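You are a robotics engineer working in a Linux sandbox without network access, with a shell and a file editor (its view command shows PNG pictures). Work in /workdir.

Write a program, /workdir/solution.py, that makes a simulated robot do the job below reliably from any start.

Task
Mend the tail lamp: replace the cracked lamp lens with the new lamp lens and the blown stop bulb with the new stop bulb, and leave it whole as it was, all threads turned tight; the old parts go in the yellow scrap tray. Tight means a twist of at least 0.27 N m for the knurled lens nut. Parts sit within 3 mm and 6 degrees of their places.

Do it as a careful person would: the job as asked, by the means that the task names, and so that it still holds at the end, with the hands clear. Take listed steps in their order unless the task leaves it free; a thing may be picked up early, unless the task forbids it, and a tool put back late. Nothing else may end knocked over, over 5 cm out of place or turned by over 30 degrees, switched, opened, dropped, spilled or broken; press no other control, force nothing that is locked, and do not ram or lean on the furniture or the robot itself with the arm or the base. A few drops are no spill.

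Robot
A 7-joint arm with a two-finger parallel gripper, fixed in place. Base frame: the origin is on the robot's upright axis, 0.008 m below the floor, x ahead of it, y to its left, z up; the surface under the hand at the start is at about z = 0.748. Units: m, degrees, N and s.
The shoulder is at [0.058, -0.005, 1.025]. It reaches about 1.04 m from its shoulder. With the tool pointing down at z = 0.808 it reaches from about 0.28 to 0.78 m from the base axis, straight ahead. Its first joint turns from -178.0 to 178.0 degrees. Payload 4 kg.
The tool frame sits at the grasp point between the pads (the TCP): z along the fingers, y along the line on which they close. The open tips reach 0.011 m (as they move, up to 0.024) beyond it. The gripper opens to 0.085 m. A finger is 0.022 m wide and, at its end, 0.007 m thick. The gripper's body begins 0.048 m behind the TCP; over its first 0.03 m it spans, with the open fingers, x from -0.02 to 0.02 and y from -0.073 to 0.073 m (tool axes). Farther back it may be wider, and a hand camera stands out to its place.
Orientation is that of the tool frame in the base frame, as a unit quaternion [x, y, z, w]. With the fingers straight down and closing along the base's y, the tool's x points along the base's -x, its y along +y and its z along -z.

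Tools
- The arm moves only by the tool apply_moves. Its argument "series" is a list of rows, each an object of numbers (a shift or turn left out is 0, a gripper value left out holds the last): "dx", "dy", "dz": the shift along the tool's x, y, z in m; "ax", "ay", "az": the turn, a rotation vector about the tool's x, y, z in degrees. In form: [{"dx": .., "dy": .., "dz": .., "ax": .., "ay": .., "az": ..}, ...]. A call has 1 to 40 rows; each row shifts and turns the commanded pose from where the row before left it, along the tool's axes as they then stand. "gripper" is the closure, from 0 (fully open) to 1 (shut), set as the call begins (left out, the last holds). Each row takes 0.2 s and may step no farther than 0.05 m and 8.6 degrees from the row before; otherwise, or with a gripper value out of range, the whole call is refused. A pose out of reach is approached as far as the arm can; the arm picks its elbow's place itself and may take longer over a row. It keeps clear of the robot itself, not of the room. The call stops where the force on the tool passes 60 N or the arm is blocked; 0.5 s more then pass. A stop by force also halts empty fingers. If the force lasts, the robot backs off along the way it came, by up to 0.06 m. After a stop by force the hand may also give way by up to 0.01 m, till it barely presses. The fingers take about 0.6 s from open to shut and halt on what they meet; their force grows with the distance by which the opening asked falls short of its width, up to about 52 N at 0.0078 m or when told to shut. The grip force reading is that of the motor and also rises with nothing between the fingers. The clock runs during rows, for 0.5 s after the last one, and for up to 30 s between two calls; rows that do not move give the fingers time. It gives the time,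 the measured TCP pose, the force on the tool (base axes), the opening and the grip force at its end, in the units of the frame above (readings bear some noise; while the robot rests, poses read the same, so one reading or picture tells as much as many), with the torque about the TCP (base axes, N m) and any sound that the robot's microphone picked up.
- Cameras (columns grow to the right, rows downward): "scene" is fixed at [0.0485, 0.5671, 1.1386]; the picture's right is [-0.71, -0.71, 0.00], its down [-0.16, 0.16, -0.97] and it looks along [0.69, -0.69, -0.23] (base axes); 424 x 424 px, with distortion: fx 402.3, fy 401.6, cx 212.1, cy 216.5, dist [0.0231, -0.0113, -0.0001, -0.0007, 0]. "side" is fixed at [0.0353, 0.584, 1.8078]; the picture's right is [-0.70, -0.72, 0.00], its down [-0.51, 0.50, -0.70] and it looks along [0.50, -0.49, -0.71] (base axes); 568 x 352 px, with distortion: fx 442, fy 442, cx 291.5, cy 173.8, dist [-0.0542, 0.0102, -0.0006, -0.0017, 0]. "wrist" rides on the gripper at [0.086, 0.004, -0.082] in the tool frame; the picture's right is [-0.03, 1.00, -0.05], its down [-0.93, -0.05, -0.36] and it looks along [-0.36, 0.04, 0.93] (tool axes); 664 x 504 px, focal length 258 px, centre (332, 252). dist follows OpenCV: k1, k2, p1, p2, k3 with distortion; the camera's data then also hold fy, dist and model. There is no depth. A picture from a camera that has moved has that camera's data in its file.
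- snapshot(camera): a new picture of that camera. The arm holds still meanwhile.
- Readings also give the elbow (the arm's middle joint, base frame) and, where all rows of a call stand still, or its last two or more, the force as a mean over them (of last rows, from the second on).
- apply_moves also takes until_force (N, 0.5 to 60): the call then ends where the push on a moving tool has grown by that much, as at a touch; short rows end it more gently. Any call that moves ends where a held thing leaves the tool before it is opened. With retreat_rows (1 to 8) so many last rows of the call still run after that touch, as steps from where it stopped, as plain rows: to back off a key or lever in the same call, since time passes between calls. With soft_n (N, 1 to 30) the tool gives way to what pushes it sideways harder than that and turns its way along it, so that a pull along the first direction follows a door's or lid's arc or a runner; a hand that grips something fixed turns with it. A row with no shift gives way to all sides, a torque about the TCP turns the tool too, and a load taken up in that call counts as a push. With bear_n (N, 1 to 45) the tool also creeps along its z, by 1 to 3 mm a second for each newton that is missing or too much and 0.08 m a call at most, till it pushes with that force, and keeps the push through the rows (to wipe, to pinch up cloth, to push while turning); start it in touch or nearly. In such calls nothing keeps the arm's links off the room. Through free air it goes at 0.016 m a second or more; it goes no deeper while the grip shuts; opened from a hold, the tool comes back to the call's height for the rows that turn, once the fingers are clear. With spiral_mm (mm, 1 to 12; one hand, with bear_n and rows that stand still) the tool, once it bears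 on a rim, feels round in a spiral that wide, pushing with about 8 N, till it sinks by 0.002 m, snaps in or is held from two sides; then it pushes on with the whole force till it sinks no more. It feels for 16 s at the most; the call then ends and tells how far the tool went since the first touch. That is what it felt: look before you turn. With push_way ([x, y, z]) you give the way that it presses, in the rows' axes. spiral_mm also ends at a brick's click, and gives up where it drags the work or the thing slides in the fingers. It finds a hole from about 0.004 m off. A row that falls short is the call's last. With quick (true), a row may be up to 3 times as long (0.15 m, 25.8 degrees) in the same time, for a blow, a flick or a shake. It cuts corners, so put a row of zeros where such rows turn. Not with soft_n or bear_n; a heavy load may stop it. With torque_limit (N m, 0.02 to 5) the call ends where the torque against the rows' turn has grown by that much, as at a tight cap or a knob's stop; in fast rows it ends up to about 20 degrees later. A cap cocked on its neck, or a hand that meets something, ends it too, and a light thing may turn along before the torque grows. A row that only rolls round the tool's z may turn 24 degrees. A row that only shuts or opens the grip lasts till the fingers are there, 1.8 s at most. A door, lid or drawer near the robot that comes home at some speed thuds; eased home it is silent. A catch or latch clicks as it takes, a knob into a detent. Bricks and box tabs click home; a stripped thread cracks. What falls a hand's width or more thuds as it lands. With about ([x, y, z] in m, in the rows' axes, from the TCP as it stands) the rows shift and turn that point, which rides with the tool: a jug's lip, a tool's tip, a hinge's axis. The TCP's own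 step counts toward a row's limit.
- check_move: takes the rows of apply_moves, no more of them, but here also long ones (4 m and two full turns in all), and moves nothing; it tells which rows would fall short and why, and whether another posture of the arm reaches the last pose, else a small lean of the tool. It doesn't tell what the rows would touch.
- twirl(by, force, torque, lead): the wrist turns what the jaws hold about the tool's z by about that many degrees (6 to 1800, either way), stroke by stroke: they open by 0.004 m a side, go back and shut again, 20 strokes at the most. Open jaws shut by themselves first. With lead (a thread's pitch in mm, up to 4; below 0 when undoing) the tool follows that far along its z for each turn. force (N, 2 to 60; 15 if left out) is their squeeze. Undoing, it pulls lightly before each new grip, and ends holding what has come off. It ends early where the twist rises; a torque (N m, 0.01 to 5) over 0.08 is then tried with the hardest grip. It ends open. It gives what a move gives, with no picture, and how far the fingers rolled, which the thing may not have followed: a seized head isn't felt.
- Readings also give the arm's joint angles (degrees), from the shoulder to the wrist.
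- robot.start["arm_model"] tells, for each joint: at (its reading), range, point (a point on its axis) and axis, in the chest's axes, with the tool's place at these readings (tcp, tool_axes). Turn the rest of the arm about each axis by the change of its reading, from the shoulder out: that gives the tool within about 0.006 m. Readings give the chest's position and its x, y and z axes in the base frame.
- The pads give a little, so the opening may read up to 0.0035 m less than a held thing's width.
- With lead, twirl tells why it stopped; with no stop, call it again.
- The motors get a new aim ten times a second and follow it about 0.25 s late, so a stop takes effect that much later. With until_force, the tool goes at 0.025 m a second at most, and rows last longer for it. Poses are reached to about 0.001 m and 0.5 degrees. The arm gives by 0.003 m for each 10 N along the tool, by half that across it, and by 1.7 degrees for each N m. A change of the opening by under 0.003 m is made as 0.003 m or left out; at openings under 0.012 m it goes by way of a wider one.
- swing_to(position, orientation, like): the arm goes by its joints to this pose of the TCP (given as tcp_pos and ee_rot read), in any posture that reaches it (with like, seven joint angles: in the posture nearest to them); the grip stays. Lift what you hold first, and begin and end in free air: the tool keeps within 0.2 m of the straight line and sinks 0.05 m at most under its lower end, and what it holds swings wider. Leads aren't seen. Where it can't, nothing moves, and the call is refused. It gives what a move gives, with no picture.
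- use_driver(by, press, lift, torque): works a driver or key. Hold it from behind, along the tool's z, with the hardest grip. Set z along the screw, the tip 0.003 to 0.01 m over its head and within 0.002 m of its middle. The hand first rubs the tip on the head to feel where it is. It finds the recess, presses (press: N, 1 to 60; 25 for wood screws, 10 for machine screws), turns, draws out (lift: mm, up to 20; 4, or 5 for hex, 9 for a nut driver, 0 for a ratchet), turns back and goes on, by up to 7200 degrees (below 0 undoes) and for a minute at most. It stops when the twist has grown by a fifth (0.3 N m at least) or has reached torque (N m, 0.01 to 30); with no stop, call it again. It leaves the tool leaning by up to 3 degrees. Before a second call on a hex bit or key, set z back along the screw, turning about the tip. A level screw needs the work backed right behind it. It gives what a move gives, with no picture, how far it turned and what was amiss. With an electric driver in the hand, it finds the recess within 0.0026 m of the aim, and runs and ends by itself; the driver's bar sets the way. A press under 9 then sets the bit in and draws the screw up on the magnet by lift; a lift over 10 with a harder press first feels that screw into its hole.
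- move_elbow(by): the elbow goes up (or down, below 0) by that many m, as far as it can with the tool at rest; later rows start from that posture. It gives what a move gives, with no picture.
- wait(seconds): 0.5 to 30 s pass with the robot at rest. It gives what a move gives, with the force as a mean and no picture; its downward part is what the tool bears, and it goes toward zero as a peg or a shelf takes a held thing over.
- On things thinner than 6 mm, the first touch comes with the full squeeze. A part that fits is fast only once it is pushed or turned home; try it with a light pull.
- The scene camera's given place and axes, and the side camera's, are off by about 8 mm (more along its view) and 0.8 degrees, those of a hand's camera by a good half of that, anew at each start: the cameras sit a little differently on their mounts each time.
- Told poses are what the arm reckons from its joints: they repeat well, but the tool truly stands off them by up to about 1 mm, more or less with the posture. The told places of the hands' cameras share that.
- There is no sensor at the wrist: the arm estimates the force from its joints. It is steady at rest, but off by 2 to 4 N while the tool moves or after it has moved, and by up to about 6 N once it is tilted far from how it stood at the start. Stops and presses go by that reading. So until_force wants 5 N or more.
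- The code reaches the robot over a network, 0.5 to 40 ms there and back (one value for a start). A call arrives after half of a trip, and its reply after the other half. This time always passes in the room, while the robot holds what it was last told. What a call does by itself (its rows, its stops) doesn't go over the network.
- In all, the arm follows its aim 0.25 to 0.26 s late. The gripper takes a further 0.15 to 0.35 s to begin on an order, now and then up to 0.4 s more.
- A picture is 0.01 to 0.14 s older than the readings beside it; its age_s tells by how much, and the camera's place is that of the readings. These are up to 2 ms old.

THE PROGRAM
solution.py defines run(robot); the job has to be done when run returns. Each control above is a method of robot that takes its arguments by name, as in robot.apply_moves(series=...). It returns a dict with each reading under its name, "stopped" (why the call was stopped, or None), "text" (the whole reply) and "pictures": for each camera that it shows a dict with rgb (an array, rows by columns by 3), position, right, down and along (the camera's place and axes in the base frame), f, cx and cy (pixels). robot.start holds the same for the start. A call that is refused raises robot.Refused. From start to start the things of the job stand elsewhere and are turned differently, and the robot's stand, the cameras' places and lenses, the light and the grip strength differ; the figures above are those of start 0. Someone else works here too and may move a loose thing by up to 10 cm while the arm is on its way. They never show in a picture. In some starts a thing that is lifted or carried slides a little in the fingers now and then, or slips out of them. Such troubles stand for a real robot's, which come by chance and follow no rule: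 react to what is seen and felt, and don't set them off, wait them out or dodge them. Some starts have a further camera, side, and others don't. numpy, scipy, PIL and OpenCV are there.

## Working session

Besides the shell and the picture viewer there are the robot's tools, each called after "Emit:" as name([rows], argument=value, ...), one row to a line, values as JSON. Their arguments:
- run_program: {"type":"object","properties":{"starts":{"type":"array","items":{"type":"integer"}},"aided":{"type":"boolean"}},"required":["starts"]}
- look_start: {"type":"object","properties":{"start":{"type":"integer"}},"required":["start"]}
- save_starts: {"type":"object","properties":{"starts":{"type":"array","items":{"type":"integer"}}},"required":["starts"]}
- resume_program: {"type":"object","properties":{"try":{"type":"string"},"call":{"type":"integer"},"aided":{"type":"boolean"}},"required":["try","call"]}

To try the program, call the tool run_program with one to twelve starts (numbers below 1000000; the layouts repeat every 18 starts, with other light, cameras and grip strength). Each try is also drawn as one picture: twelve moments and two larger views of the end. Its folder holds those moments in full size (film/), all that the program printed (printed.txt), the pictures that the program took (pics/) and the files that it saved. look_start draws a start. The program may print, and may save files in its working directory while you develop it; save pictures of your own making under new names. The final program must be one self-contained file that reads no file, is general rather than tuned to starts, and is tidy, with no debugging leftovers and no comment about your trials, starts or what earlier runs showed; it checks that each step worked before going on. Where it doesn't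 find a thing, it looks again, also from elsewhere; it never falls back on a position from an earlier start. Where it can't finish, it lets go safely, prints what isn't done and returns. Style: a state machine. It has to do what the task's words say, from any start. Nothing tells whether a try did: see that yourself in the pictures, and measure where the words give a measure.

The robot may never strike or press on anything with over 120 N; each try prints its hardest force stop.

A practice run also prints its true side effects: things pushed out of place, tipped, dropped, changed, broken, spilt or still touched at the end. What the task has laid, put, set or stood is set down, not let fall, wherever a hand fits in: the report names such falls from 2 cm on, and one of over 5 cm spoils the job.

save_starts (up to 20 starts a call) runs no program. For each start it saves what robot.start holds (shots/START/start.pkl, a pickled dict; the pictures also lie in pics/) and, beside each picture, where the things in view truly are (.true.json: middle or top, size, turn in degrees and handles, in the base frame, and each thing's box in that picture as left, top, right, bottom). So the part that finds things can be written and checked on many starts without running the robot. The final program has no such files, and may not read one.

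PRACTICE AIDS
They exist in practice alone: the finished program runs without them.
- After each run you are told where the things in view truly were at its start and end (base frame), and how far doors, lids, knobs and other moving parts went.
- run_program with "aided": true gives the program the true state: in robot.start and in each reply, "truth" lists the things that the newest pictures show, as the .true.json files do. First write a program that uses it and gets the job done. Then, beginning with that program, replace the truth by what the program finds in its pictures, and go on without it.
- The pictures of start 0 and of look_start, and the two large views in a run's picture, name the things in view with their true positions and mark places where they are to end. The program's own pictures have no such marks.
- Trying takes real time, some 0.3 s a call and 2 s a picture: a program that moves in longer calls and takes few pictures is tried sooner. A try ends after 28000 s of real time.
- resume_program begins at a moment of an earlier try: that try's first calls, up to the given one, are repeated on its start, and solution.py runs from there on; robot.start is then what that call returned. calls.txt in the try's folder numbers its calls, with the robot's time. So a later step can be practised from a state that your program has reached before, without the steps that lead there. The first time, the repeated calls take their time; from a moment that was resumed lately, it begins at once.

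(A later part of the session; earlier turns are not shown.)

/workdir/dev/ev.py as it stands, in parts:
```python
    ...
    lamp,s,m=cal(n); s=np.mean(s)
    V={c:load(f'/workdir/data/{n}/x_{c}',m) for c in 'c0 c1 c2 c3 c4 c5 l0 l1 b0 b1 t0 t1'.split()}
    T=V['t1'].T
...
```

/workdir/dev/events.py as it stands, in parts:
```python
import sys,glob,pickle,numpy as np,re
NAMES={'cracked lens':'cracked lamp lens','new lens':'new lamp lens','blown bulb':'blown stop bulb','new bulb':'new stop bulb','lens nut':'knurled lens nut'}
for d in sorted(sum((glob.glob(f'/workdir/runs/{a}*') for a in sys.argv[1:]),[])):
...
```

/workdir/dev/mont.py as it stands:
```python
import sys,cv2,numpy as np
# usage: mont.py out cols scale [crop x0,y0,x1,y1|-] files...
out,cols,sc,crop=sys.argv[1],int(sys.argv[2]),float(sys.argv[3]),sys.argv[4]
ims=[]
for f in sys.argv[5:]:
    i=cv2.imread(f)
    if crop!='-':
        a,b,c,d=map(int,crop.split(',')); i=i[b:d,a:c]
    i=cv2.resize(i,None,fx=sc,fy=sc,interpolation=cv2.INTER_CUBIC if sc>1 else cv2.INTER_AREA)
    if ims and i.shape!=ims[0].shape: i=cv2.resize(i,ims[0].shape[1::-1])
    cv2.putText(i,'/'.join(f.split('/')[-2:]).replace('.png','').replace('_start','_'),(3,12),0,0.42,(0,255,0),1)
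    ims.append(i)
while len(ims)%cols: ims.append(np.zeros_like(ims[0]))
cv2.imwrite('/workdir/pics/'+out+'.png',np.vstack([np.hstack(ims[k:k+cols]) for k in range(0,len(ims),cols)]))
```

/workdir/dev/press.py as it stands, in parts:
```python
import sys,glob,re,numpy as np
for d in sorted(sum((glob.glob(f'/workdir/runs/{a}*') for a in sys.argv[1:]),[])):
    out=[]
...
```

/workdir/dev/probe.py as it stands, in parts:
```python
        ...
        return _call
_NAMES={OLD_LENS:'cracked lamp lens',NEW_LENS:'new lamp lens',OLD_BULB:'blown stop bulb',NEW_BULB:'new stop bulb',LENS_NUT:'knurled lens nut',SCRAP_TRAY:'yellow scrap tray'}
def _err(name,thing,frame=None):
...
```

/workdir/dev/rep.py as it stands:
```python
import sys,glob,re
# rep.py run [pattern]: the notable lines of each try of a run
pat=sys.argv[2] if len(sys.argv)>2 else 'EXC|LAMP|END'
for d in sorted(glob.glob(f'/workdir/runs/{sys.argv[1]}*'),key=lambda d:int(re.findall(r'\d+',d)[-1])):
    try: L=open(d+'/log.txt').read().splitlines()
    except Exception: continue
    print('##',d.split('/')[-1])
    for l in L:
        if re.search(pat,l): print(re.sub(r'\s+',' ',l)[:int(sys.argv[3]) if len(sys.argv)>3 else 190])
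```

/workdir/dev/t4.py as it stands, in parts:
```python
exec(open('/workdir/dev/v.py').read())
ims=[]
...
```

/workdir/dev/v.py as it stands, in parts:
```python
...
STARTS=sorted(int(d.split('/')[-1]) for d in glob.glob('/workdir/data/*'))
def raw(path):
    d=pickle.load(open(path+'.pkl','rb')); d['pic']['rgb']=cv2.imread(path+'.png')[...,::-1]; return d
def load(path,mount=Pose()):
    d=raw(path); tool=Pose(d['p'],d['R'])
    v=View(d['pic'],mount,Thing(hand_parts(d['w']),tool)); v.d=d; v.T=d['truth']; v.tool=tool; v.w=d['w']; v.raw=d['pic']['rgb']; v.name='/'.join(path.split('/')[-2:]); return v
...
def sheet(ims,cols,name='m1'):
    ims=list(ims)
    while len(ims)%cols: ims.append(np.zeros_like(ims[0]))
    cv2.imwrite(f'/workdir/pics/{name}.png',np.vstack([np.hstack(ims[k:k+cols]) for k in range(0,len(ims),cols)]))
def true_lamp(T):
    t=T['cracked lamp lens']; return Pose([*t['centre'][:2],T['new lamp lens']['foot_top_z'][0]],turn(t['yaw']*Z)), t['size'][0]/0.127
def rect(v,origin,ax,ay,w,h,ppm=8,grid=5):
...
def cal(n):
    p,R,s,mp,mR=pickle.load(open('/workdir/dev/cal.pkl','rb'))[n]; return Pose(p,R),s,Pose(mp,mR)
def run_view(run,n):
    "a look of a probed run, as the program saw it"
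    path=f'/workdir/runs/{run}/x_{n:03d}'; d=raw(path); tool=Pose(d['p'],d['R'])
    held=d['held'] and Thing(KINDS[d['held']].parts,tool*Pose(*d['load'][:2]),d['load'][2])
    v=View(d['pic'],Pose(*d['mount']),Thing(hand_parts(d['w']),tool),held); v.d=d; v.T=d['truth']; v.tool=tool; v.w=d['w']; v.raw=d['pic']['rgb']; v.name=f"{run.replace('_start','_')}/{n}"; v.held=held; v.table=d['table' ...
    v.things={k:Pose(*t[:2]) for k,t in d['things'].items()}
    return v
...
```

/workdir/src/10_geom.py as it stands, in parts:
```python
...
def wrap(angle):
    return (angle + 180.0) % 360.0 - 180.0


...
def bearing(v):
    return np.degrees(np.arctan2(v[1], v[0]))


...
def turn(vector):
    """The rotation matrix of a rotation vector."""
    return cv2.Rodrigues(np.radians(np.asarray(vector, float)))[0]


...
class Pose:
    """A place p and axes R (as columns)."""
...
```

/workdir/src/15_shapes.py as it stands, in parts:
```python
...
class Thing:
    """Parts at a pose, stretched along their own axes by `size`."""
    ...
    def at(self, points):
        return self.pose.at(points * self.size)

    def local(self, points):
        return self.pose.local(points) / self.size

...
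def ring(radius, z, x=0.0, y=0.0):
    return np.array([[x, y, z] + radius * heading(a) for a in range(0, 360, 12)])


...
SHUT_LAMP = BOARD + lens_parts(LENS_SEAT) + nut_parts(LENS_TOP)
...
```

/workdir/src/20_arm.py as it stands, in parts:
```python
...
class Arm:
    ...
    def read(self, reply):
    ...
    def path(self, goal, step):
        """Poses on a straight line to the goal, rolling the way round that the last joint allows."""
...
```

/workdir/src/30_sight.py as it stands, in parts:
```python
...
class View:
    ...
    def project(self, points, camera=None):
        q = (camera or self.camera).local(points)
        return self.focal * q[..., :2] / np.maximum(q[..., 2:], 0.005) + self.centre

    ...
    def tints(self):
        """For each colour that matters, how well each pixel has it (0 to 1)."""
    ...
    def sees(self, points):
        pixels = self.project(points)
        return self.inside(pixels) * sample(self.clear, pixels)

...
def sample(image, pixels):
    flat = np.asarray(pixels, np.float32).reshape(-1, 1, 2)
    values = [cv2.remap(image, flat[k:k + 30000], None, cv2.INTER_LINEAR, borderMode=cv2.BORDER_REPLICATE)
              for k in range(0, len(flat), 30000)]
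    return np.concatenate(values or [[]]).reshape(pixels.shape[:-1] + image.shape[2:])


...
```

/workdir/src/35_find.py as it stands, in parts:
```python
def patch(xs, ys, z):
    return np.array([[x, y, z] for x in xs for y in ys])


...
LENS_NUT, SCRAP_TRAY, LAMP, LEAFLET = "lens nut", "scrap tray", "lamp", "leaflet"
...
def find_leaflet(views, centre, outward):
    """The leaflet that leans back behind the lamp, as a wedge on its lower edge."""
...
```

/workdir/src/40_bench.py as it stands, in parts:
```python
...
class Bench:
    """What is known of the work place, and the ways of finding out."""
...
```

```bash
cd /workdir && grep -E 'CAND new b|STATE|LOOK.*survey' runs/020_start55/log.txt | head -24 | cut -c1-200; python dev/mont.py m1 2 1 - runs/020_start55/x_00{1,2,3}.png runs/020_start55/x_006.png; python dev/rep.py 020 'CAND new lens.*sc 0.(19|22|27)' 90 | grep -B1 CAND
```

```text
   0.0 #0 STATE find_lamp cpu 0
   5.3 #3 LOOK 1 survey<find_lamp<<module><_run_code [ 4.  -3.5 17.3]
   7.7 #6 LOOK 2 survey<find_lamp<<module><_run_code [ 3.7 -3.7 17.1]
  11.3 #9 LOOK 3 survey<find_lamp<<module><_run_code [ 3.9 -3.7 17. ]
  36.7 #25 CAND new bulb ['err [-1.1 -2.3 -0.3] tilt 81.0/81 sup 0.45 sc 0.46', 'err [ 116.  -181.5   -0.2] tilt 81.0/81 sup 0.25 sc 0.28', 'err [351.5  -6.2  -0.3] tilt 81.0/81 sup 0.15 sc 0.20']
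  36.7 #25 STATE unscrew_nut cpu 6
 171.0 #91 STATE park_nut cpu 7
 182.8 #99 STATE lift_old_lens cpu 7
 197.8 #109 STATE scrap_part cpu 8
 211.2 #117 STATE pull_old_bulb cpu 9
 230.7 #131 STATE scrap_part cpu 10
 243.8 #139 STATE fetch_bulb cpu 11
 252.6 #146 CAND new bulb ['err [-0.5 -1.2 -0.6] tilt 81.0/81 sup 0.61 sc 0.61']
 267.6 #158 STATE turn_bulb cpu 13
 280.9 #166 STATE fetch_bulb cpu 14
 289.1 #173 CAND new bulb ['err [ 0.2 -0.3 -1. ] tilt 81.0/81 sup 0.56 sc 0.55']
 308.1 #189 STATE insert_bulb cpu 15
 322.3 #198 STATE press_bulb cpu 16
 345.8 #220 STATE fetch_lens cpu 16
 370.8 #237 STATE seat_lens cpu 19
 390.3 #247 STATE fetch_nut cpu 21
 416.3 #269 STATE start_nut cpu 22
 436.3 #282 STATE run_nut_down cpu 23
 535.1 #319 STATE tighten_nut cpu 23
## 020_start44
 36.8 #24 CAND new lens ['err [ 1.5 -0.6 -0.9] tilt 0.0/0 sup 0.86 sc 0.22']
--
## 020_start50
 341.8 #205 CAND new lens ['err [ 0.9 0.3 -1.5] tilt 0.0/0 sup 0.85 sc 0.27']
## 020_start51
 294.7 #176 CAND new lens ['err [-0.3 0.1 0.6] tilt 0.0/0 sup 0.80 sc 0.19']
```

View /workdir/pics/m1.png

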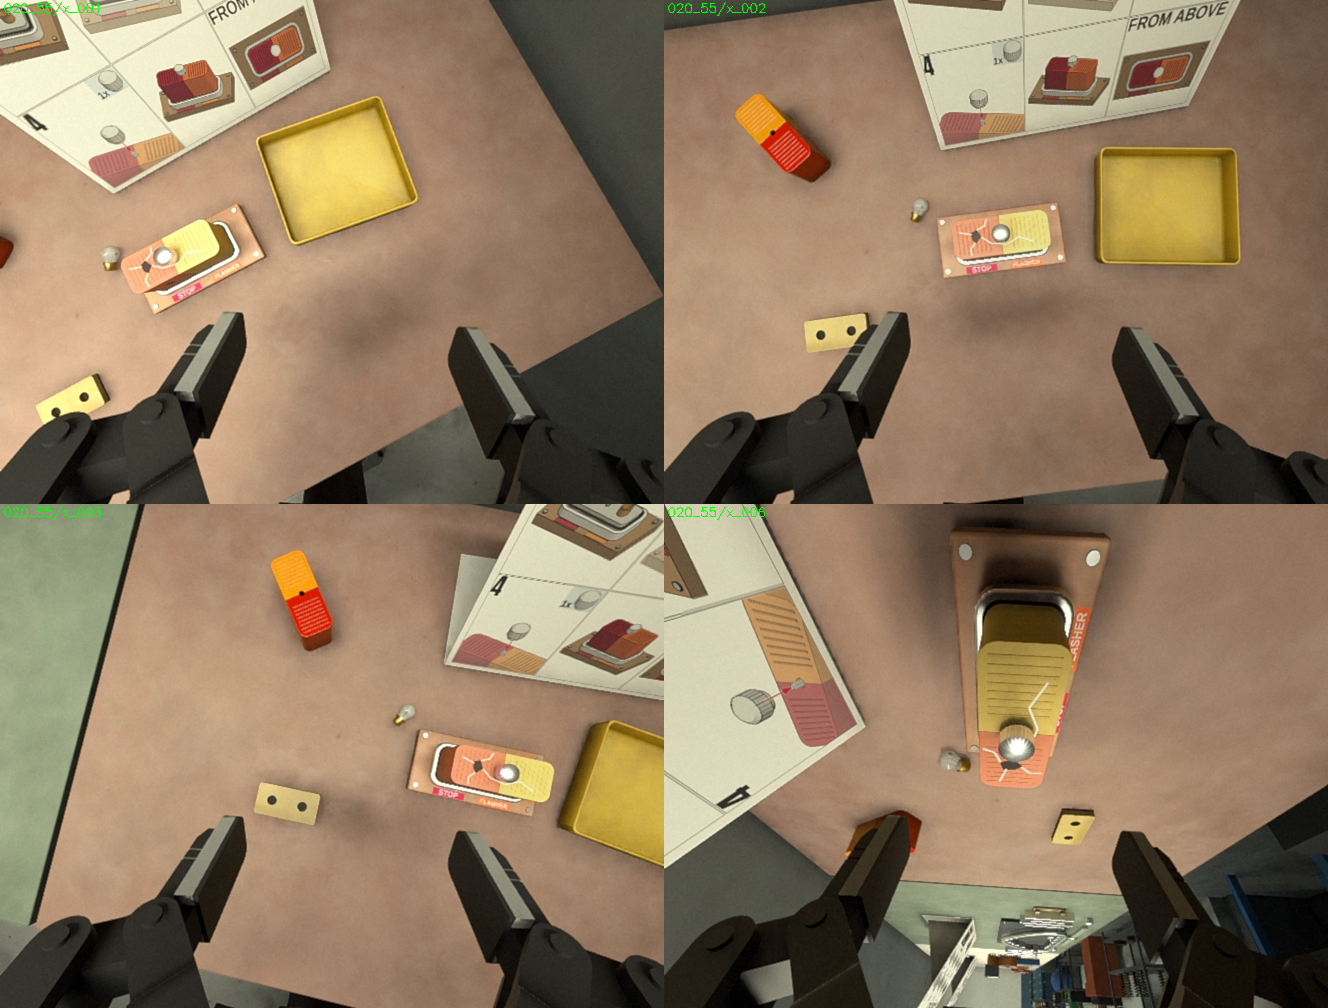

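```bash
cd /workdir && python dev/rep.py 020 "CAND new bulb \['[^']*sup 0.2" 110 | grep -B1 CAND; cat > dev/colours.py <<'EOF'
exec(open('/workdir/dev/v.py').read())
S={}
def sets():
    for n in STARTS:
        lamp,s,m=cal(n); yield n,[load(f'/workdir/data/{n}/x_{c}',m) for c in ('o0','o1','o2')]
    for d in sorted(sum((glob.glob(f'/workdir/runs/{a}*') for a in sys.argv[1:]),[])):
        if not os.path.exists(d+'/x_010.pkl'): continue
        m=Pose(*raw(d+'/x_010')['mount']); yield int(d.split('start')[1]),[load(f'{d}/x_00{k}',m) for k in (1,2,3)]
for n,vs in sets():
    T=vs[2].T
    def P(k): t=T[k]; return Pose(t.get('centre',t.get('top')),turn(t['yaw']*Z))
    half=patch((0.016, 0.035, 0.054), (-0.015, 0, 0.015), 0.025)
    try: pts={'pink':P('cracked lamp lens').at(half*[-1,1,1]),'cream':P('cracked lamp lens').at(half),'red':P('new lamp lens').at(half*[-1,1,1]),'amber':P('new lamp lens').at(half),
     'yellow':P('yellow scrap tray').at(ring(0.04,0)),'globe':P('new stop bulb').at(ring(0.003,0)),'table':P('cracked lamp lens').at(ring(0.03,-0.058,0.05,-0.13)),'paper':P('cracked lamp lens').at(ring(0.05,-0.058,0.03,0.26))}
    except KeyError as e: print(n,e); continue
    for k,p in pts.items():
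        c=np.vstack([sample(v.rgb,v.project(p))[v.sees(p)>0.5] for v in vs])
        if not len(c): continue
        h=cv2.cvtColor(c[None].astype(np.float32),cv2.COLOR_RGB2HSV)[0]; h[:,0]=wrap(h[:,0])
        S.setdefault(k,[]).append([*np.median(h,0),n])
for k,a in S.items():
    a=np.array(a); print(k,len(a),' | '.join(f"{np.sort(a[:,j])[[0,1,len(a)//2,-2,-1]].round(r)} {a[a[:,j].argmin(),3]:.0f},{a[a[:,j].argmax(),3]:.0f}" for j,r in ((0,0),(1,2),(2,0))))
EOF
python dev/colours.py 019 020
```

```text
## 020_start46
 40.1 #24 CAND new bulb ['err [158.7 -52.3 0.9] tilt 81.0/81 sup 0.24 sc 0.51', 'err [150.1 -52.8 1. ] tilt 81
 255.5 #142 CAND new bulb ['err [153.2 -69. 0.8] tilt 81.0/81 sup 0.20 sc 0.31', 'err [ 144.1 -193.8 0.9] tilt
 263.1 #148 CAND new bulb ['err [152.2 -69.3 0.9] tilt 81.0/81 sup 0.23 sc 0.31', 'err [ 149.5 -153.4 0.8] til
 270.5 #154 CAND new bulb ['err [157.3 -52.8 0.8] tilt 81.0/81 sup 0.25 sc 0.46', 'err [145.7 -11.8 0.8] tilt 
 281.0 #160 CAND new bulb ['err [152.4 -70.7 1.2] tilt 81.0/81 sup 0.22 sc 0.32', 'err [155.2 -50.1 0.8] tilt 
 288.5 #166 CAND new bulb ['err [151.9 -73.1 0.8] tilt 81.0/81 sup 0.21 sc 0.30', 'err [ 149. -158. 0.7] tilt 
pink 37 [-21. -17.   4.  23.  23.] 39,43 | [0.21 0.25 0.4  0.51 0.52] 45,40 | [208. 212. 243. 253. 253.] 8,17
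cream 37 [29. 34. 46. 60. 60.] 48,43 | [0.13 0.17 0.4  0.49 0.52] 45,1 | [211. 217. 249. 254. 254.] 8,39
red 37 [-12. -12.  -3.  10.  11.] 15,23 | [0.51 0.61 0.83 0.94 0.94] 44,21 | [152. 184. 215. 248. 249.] 47,12
amber 37 [20. 23. 32. 41. 42.] 8,43 | [0.57 0.59 0.78 0.91 0.94] 14,21 | [206. 210. 249. 254. 254.] 47,43
yellow 37 [35. 36. 44. 51. 52.] 44,13 | [0.49 0.49 0.61 0.72 0.75] 15,1 | [184. 189. 218. 254. 254.] 5,11
globe 37 [-151.  -62.   35.  155.  172.] 15,45 | [0.02 0.02 0.08 0.17 0.18] 0,43 | [142. 143. 168. 200. 201.] 50,12
table 37 [ 8. 10. 26. 48. 54.] 15,2 | [0.17 0.22 0.33 0.43 0.45] 49,40 | [113. 121. 145. 166. 179.] 50,11
paper 30 [-9.  1. 30. 64. 90.] 15,45 | [0.05 0.05 0.19 0.48 0.53] 39,54 | [104. 108. 192. 237. 246.] 5,10
```

```bash
cd /workdir && grep -E 'CAND new b|LOOK.*survey' runs/020_start46/log.txt | cut -c1-110; cat > dev/t4.py <<'EOF'
exec(open('/workdir/dev/v.py').read())
ims=[]
m=Pose(*raw('/workdir/runs/020_start46/x_012')['mount'])
for n in map(int,sys.argv[1:]):
    v=run_view('020_start46',n); v.camera=v.told*m; t=v.T['new stop bulb']
    c=v.project(np.array(t['centre'])).astype(int)
    for i in [v.raw[...,::-1]]+[np.dstack([v.tints[k]*255]*3).astype(np.uint8) for k in ('bare','grey','brass')]:
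        ims.append(cv2.resize(cv2.getRectSubPix(np.ascontiguousarray(i),(70,70),tuple(map(float,c))),(160,160),interpolation=cv2.INTER_CUBIC))
sheet(ims,8)
EOF
python dev/t4.py 1 2 3 20 21 22
```

```text
   9.4 #4 LOOK 1 survey<find_lamp<<module><_run_code [-5.9 -1.  12.2]
  11.0 #6 LOOK 2 survey<find_lamp<<module><_run_code [-5.8 -0.9 12.3]
  12.8 #8 LOOK 3 survey<find_lamp<<module><_run_code [-5.8 -0.8 12.3]
  40.1 #24 CAND new bulb ['err [158.7 -52.3   0.9] tilt 81.0/81 sup 0.24 sc 0.51', 'err [150.1 -52.8   1. ] ti
 255.5 #142 CAND new bulb ['err [153.2 -69.    0.8] tilt 81.0/81 sup 0.20 sc 0.31', 'err [ 144.1 -193.8    0.9
 263.1 #148 CAND new bulb ['err [152.2 -69.3   0.9] tilt 81.0/81 sup 0.23 sc 0.31', 'err [ 149.5 -153.4    0.8
 267.3 #150 LOOK 20 survey<locate<fetch_bulb<<module> [-5.9 -0.7 12.2]
 268.9 #152 LOOK 21 survey<locate<fetch_bulb<<module> [-5.8 -1.3 12.3]
 270.5 #154 LOOK 22 survey<locate<fetch_bulb<<module> [-5.8 -1.  12.2]
 270.5 #154 CAND new bulb ['err [157.3 -52.8   0.8] tilt 81.0/81 sup 0.25 sc 0.46', 'err [145.7 -11.8   0.8] t
 281.0 #160 CAND new bulb ['err [152.4 -70.7   1.2] tilt 81.0/81 sup 0.22 sc 0.32', 'err [155.2 -50.1   0.8] t
 288.5 #166 CAND new bulb ['err [151.9 -73.1   0.8] tilt 81.0/81 sup 0.21 sc 0.30', 'err [ 149.  -158.     0.7
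 296.1 #172 CAND new bulb ['err [ 0.2 -2.   1.7] tilt 81.0/81 sup 0.70 sc 0.33', 'err [153.1 -71.5   1. ] tilt
 304.0 #178 CAND new bulb ['err [ 0.3 -0.6  1.2] tilt 81.0/81 sup 0.68 sc 0.60']
 345.7 #205 CAND new bulb ['err [-1.  -1.2  1.3] tilt 81.0/81 sup 0.62 sc 0.64']
```

View /workdir/pics/m1.png

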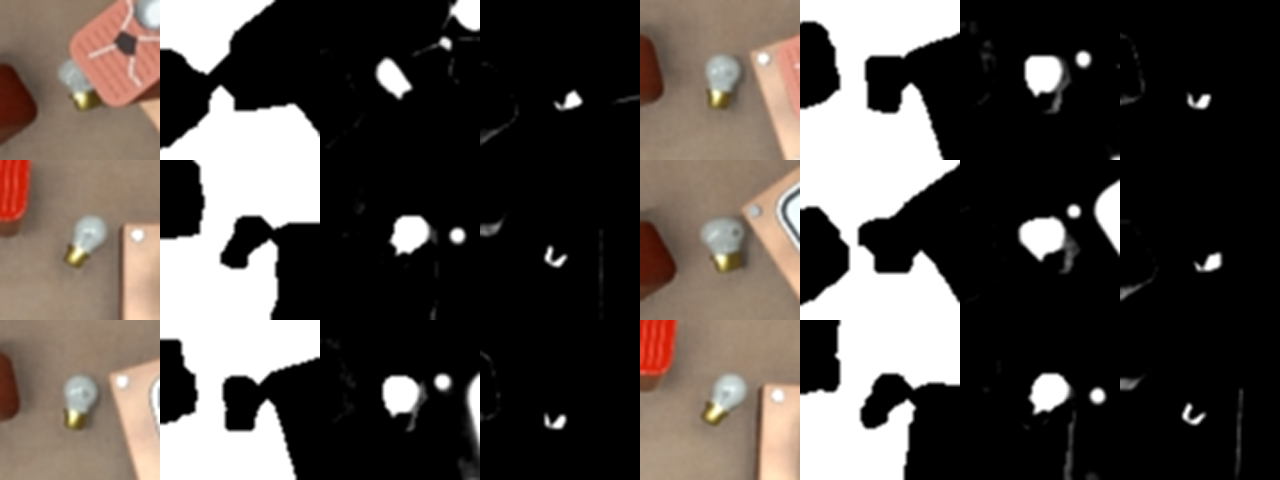

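```bash
cd /workdir && cat >> dev/v.py <<'EOF'
def run_dirs(pre): return sorted(sum((glob.glob(f'/workdir/runs/{a}*') for a in pre),[]))
def first_bench(d):
    "the bench of a probed run, just after the lamp was measured"
    fs=sorted(glob.glob(d+'/x_*.pkl')); qs=[pickle.load(open(f,'rb')) for f in fs]
    q=next(q for q in qs if 'lamp' in q['things']); m=Pose(*q['mount'])
    b=Bench.__new__(Bench); l=q['things']['lamp']; b.things={LAMP:Thing(SHUT_LAMP,Pose(*l[:2]),l[2])}; b.table=q['table']; b.size=q['size']; b.mount=m
    b.overviews=[load(f[:-4],m) for f,q in zip(fs[:4],qs) if q['who'].startswith('survey')]
    b.T={}
    for q in qs[::-1]: b.T.update(q['truth'])
    b.ahead=bearing(b.lamp.pose.p-[0.058,0,0]); return b
EOF
cat > dev/t4.py <<'EOF'
exec(open('/workdir/dev/v.py').read())
for d in run_dirs(sys.argv[1:]):
    b=first_bench(d); l=find_leaflet(b.overviews,b.lamp.pose.p,b.ahead); t=b.T.get('leaflet')
    if not l: print(d[-2:],'none'); continue
    P=l.parts[0].points
    if t:
        c=l.pose.local(t['centre']); print(d[-2:],'yaw err %.0f front %.3f centre-front %.3f ends'%(wrap(bearing(l.pose.x)-t['yaw']-90),P[:,0].min(),c[0]-P[:,0].min()),(np.array([P[:,1].min(),P[:,1].max()])-c[1]).round(2),t['size'])
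EOF
python dev/t4.py 019 020;  python dev/mont.py m1 2 0.7 - runs/020_start46/x_00{1,2}.png
```

```text
38 yaw err 0 front 0.174 centre-front 0.084 ends [-0.37  0.22] [0.392, 0.18, 0.247]
39 yaw err 1 front 0.173 centre-front 0.091 ends [-0.37  0.23] [0.409, 0.187, 0.258]
40 yaw err -0 front 0.184 centre-front 0.092 ends [-0.37  0.22] [0.409, 0.188, 0.259]
41 yaw err 2 front 0.160 centre-front 0.095 ends [-0.22  0.23] [0.427, 0.196, 0.27]
42 yaw err 0 front 0.178 centre-front 0.098 ends [-0.36  0.2 ] [0.454, 0.208, 0.286]
43 yaw err -1 front 0.183 centre-front 0.084 ends [-0.39  0.22] [0.402, 0.184, 0.254]
44 yaw err 1 front 0.125 centre-front 0.091 ends [-0.23  0.23] [0.412, 0.189, 0.26]
45 yaw err 2 front 0.135 centre-front 0.099 ends [-0.35  0.21] [0.45, 0.206, 0.284]
46 yaw err 1 front 0.190 centre-front 0.094 ends [-0.37  0.21] [0.426, 0.195, 0.269]
47 yaw err 0 front 0.111 centre-front 0.092 ends [-0.36  0.22] [0.414, 0.19, 0.261]
48 yaw err 0 front 0.175 centre-front 0.086 ends [-0.37  0.22] [0.409, 0.187, 0.258]
49 yaw err 0 front 0.162 centre-front 0.088 ends [-0.23  0.22] [0.412, 0.189, 0.26]
50 yaw err 1 front 0.180 centre-front 0.088 ends [-0.24  0.23] [0.403, 0.185, 0.254]
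51 yaw err 1 front 0.177 centre-front 0.087 ends [-0.37  0.24] [0.388, 0.178, 0.245]
52 yaw err -0 front 0.189 centre-front 0.096 ends [-0.37  0.22] [0.437, 0.2, 0.276]
53 yaw err 1 front 0.200 centre-front 0.093 ends [-0.35  0.22] [0.429, 0.197, 0.271]
54 yaw err 7 front 0.193 centre-front 0.073 ends [-0.37  0.36] [0.416, 0.191, 0.263]
55 yaw err 1 front 0.160 centre-front 0.086 ends [-0.38  0.23] [0.392, 0.18, 0.247]
```

View /workdir/pics/m1.png

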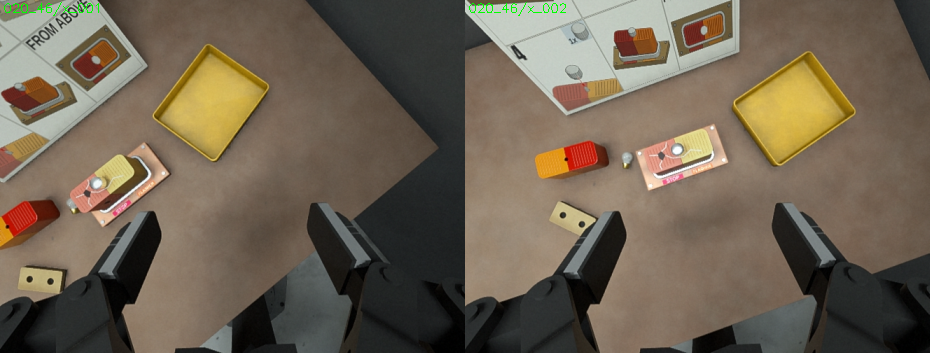

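```bash
cd /workdir && wc -l src/*.py && cat src/10_geom.py src/15_shapes.py
```

```text
   95 src/10_geom.py
  146 src/15_shapes.py
  149 src/20_arm.py
  179 src/30_sight.py
   96 src/35_find.py
  188 src/40_bench.py
  153 src/50_handle.py
  299 src/60_job.py
 1305 total
"""Mend the tail lamp: new stop bulb, new lens, nut tight, old parts in the scrap tray.

Things are found by fitting their outlines to the edges in the hand camera's pictures. The fit of
the lamp, seen from several sides, also corrects the camera's mount and gives the table's height and
the size of the parts. The job itself is a state machine (class Job); every state checks its result.
Units are metres, degrees and newtons.
"""
import itertools
from collections import Counter, namedtuple
from functools import cache, cached_property

import cv2
import numpy as np
from scipy import ndimage
from scipy.spatial import ConvexHull
from scipy.spatial.transform import Rotation

# ---------------------------------------------------------------------------------------- geometry

X, Y, Z = np.eye(3)


def norm(v):
    return np.linalg.norm(v, axis=-1)


def unit(v):
    return v / np.maximum(norm(v), 1e-12)[..., None]


def wrap(angle):
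    return (angle + 180.0) % 360.0 - 180.0


def heading(angle):
    return np.array([np.cos(np.radians(angle)), np.sin(np.radians(angle)), 0.0])


def bearing(v):
    return np.degrees(np.arctan2(v[1], v[0]))


def angle_between(a, b):
    return np.degrees(np.arctan2(norm(np.cross(a, b)), a @ b))


def turn(vector):
    """The rotation matrix of a rotation vector."""
    return cv2.Rodrigues(np.radians(np.asarray(vector, float)))[0]


def turn_vector(matrix):
    return Rotation.from_matrix(matrix).as_rotvec(degrees=True)


def swing(a, b):
    """The shortest rotation vector that takes direction a to direction b."""
    return unit(np.cross(a, b)) * angle_between(a, b)


class Pose:
    """A place p and axes R (as columns)."""

    def __init__(self, p=(0, 0, 0), R=np.eye(3)):
        self.p, self.R = np.array(p, float), np.array(R, float)
        self.x, self.y, self.z = self.R.T

    def __mul__(self, other):
        return Pose(self.at(other.p), self.R @ other.R)

    def inverse(self):
        return Pose(-self.p @ self.R, self.R.T)

    def at(self, points):
        return np.asarray(points) @ self.R.T + self.p

    def local(self, points):
        return (np.asarray(points) - self.p) @ self.R

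    def shifted(self, by):
        return Pose(self.p + by, self.R)

    def at_height(self, z):
        return Pose([*self.p[:2], z], self.R)

    def turned(self, vector, about=None):
        about = self.p if about is None else about
        return Pose(about + turn(vector) @ (self.p - about), turn(vector) @ self.R)


def pointing_down(way, pitch=0.0, roll=0.0):
    """Tool axes with the camera looking along the bearing `way`; pitch tips the fingers that way."""
    return turn(way * Z) @ np.diag([-1.0, 1.0, -1.0]) @ turn(-pitch * Y) @ turn(roll * X)


# ------------------------------------------------------------------------------------------ shapes


class Part:
    """A convex body or a flat figure, spanned by points. Only bodies hide things or are in the way."""

    def __init__(self, *points):
        self.points = np.vstack(points)
        self.solid = np.linalg.matrix_rank(self.points - self.points[0], 1e-6) == 3
        if self.solid:
            self.faces = np.unique(ConvexHull(self.points).equations.round(5), axis=0)

    def heights(self, points):
        return points @ self.faces[:, :3].T + self.faces[:, 3]

    def hides(self, points, eye, margin):
        near, far = self.heights(eye) - margin, self.heights(points) - margin
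        cut = near / np.where(near == far, 1e-12, near - far)
        enter = np.where(near > 0, np.where(far < 0, cut, 2), 0).max(-1)
        leave = np.where((near <= 0) & (far > 0), cut, 1).min(-1)
        return enter < leave


class Thing:
    """Parts at a pose, stretched along their own axes by `size`."""

    def __init__(self, parts, pose, size=1.0):
        self.parts, self.pose, self.size = parts, pose, size * np.ones(3)
        self.bodies = [part for part in parts if part.solid]

    def at(self, points):
        return self.pose.at(points * self.size)

    def local(self, points):
        return self.pose.local(points) / self.size

    def put(self, pose):
        return Thing(self.parts, pose, self.size)

    def points(self):
        return self.at(np.vstack([part.points for part in self.parts]))

    def centre(self):
        own = np.vstack([part.points for part in self.parts])
        return self.at((own.min(0) + own.max(0)) / 2)

    def distance(self, points):
        return np.min([part.heights(self.local(points)).max(-1) for part in self.bodies], axis=0)

    def hides(self, points, eye, margin, but=None):
        hidden = np.zeros(len(points), bool)
        for part in self.bodies:
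            if part is not but:
                hidden |= part.hides(self.local(points), self.local(eye), margin)
        return hidden


def ring(radius, z, x=0.0, y=0.0):
    return np.array([[x, y, z] + radius * heading(a) for a in range(0, 360, 12)])


def oblong(length, width, corner, z, x=0.0, y=0.0):
    """A level rectangle with round corners."""
    inner = np.array([length / 2 - corner, width / 2 - corner, 0])
    return np.array([[x, y, z] + inner * np.sign(heading(quarter + 45)) + corner * heading(quarter + a)
                     for quarter in range(0, 360, 90) for a in (range(0, 91, 15) if corner else [0])])


def slab(length, width, corner, low, high, x=0.0, y=0.0):
    return Part(oblong(length, width, corner, low, x, y), oblong(length, width, corner, high, x, y))


def ball(radius, z, x=0.0):
    return [ring(radius * heading(a)[0], z + radius * heading(a)[1], x) for a in range(-75, 91, 15)]


def drum(radius, low, high, x=0.0):
    return Part(ring(radius, low, x), ring(radius, high, x))


# A lens stands on its open rim, red half toward -x. So does the lamp, its origin on the table.
LENS_LENGTH, LENS_WIDTH, LENS_HEIGHT = 0.1272, 0.0519, 0.051
LENS_PLAN = (LENS_LENGTH, LENS_WIDTH, 0.013)
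LENS_SEAT = 0.033
LENS_TOP = LENS_SEAT + LENS_HEIGHT
STUD_TOP = 0.093
SOCKET_X, SOCKET_TOP, GLOBE_SEAT = 0.0346, 0.049, 0.066
NUT_RADIUS, NUT_RIM, NUT_HEIGHT = 0.0118, 0.0159, 0.0187
NUT_DEPTH = 0.027  # of its underside beyond the TCP, when held
GLOBE_RADIUS, BULB_FOOT, BULB_SAG = 0.012, -0.027, 9.0
TRAY_LENGTH, TRAY_WIDTH, TRAY_HEIGHT, TRAY_FLOOR = 0.2, 0.163, 0.031, 0.0045


def lens_parts(z=0.0):
    seam = [[0, side * LENS_WIDTH / 2, z + LENS_HEIGHT] for side in (-1, 1)]
    return [slab(*LENS_PLAN, z, z + LENS_HEIGHT), Part(oblong(*LENS_PLAN, z + LENS_HEIGHT)), Part(seam)]


def nut_parts(z=0.0):
    dome = ring(NUT_RADIUS, z + NUT_RIM), ring(0.005, z + NUT_HEIGHT)
    return [drum(NUT_RADIUS, z + 0.0046, z + NUT_RIM), Part(*dome)]


LENS = lens_parts() + [Part(ring(0.0044, LENS_HEIGHT))]
NUT = nut_parts()
BULB = [Part(*ball(GLOBE_RADIUS, 0), ring(0.0075, -0.011)), drum(0.0073, -0.015, -0.011),
        drum(0.0095, -0.017, -0.015), Part(ring(0.006, BULB_FOOT), ring(0.0073, -0.025), ring(0.0073, -0.017))]
BOARD = [slab(0.191, 0.094, 0, 0, 0.016), slab(0.139, 0.0635, 0.016, 0.016, 0.030),
         Part(oblong(0.132, 0.056, 0.014, LENS_SEAT)),
         *(Part(ring(0.0042, 0.0193, x, y)) for x in (-0.0868, 0.0868) for y in (-0.0385, 0.0385))]
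SHUT_LAMP = BOARD + lens_parts(LENS_SEAT) + nut_parts(LENS_TOP)
OPEN_LAMP = BOARD + [slab(0.117, 0.042, 0.008, LENS_SEAT, 0.038), drum(0.004, 0.038, 0.079), drum(0.003, 0.079, STUD_TOP),
                     drum(0.0095, 0.038, SOCKET_TOP, -SOCKET_X), drum(0.0095, 0.038, SOCKET_TOP + 0.002, SOCKET_X),
                     Part(*ball(GLOBE_RADIUS, GLOBE_SEAT, SOCKET_X))]
TRAY = [wall for side in (-0.5, 0.5) for wall in (
    slab(TRAY_LENGTH - 0.004, 0.004, 0, 0, TRAY_HEIGHT, y=side * (TRAY_WIDTH - 0.004)),
    slab(0.004, TRAY_WIDTH - 0.004, 0, 0, TRAY_HEIGHT, x=side * (TRAY_LENGTH - 0.004)))]


def tip_reach(opening):
    """How far the finger tips stand beyond the TCP; they swing on 57.5 mm links."""
    return 0.011 - 0.044 + np.sqrt(0.0575 ** 2 - (opening / 2 - 0.0055) ** 2)


def hand_parts(opening):
    """Pads, fingers, links and wrist in the tool's frame."""
    y, z = opening / 2, tip_reach(opening)
    profiles = [(0.011, [(y, z), (y + 0.007, z), (y + 0.007, z - 0.04), (y, z - 0.04)]),
                (0.008, [(y + 0.007, z - 0.007), (y + 0.013, z - 0.01), (y + 0.013, z - 0.048), (y, z - 0.048)]),
                (0.0185, [(y + 0.001, z - 0.044), (y + 0.012, z - 0.044), (0.02, -0.08), (0.006, -0.075)]),
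                (0.014, [(y + 0.01, z - 0.044), (y + 0.031, z - 0.046), (0.068, -0.068), (0.01, -0.09)])]
    return [drum(0.04, -0.3, -0.075)] + [Part([[x, side * y, z] for x in (-half, half) for y, z in profile])
                                         for half, profile in profiles for side in (-1, 1)]


@cache
def hand_skin(opening):
    """Points all over the hand and its camera."""
    camera = slab(0.065, 0.1, 0, -0.115, -0.068, x=0.07)
    wrist, *links = hand_parts(opening)
    points = np.vstack([np.linspace(a, b, 9) for part in (*links, camera) for a, b in itertools.combinations(part.points, 2)]
                       + [ring(0.045, z) for z in np.arange(-0.3, -0.07, 0.025)])
    cells = np.where(points[:, 2:] > -0.02, 0.003, 0.012)
    return points[np.unique(np.rint(points / cells) * cells, axis=0, return_index=True)[1]]
```

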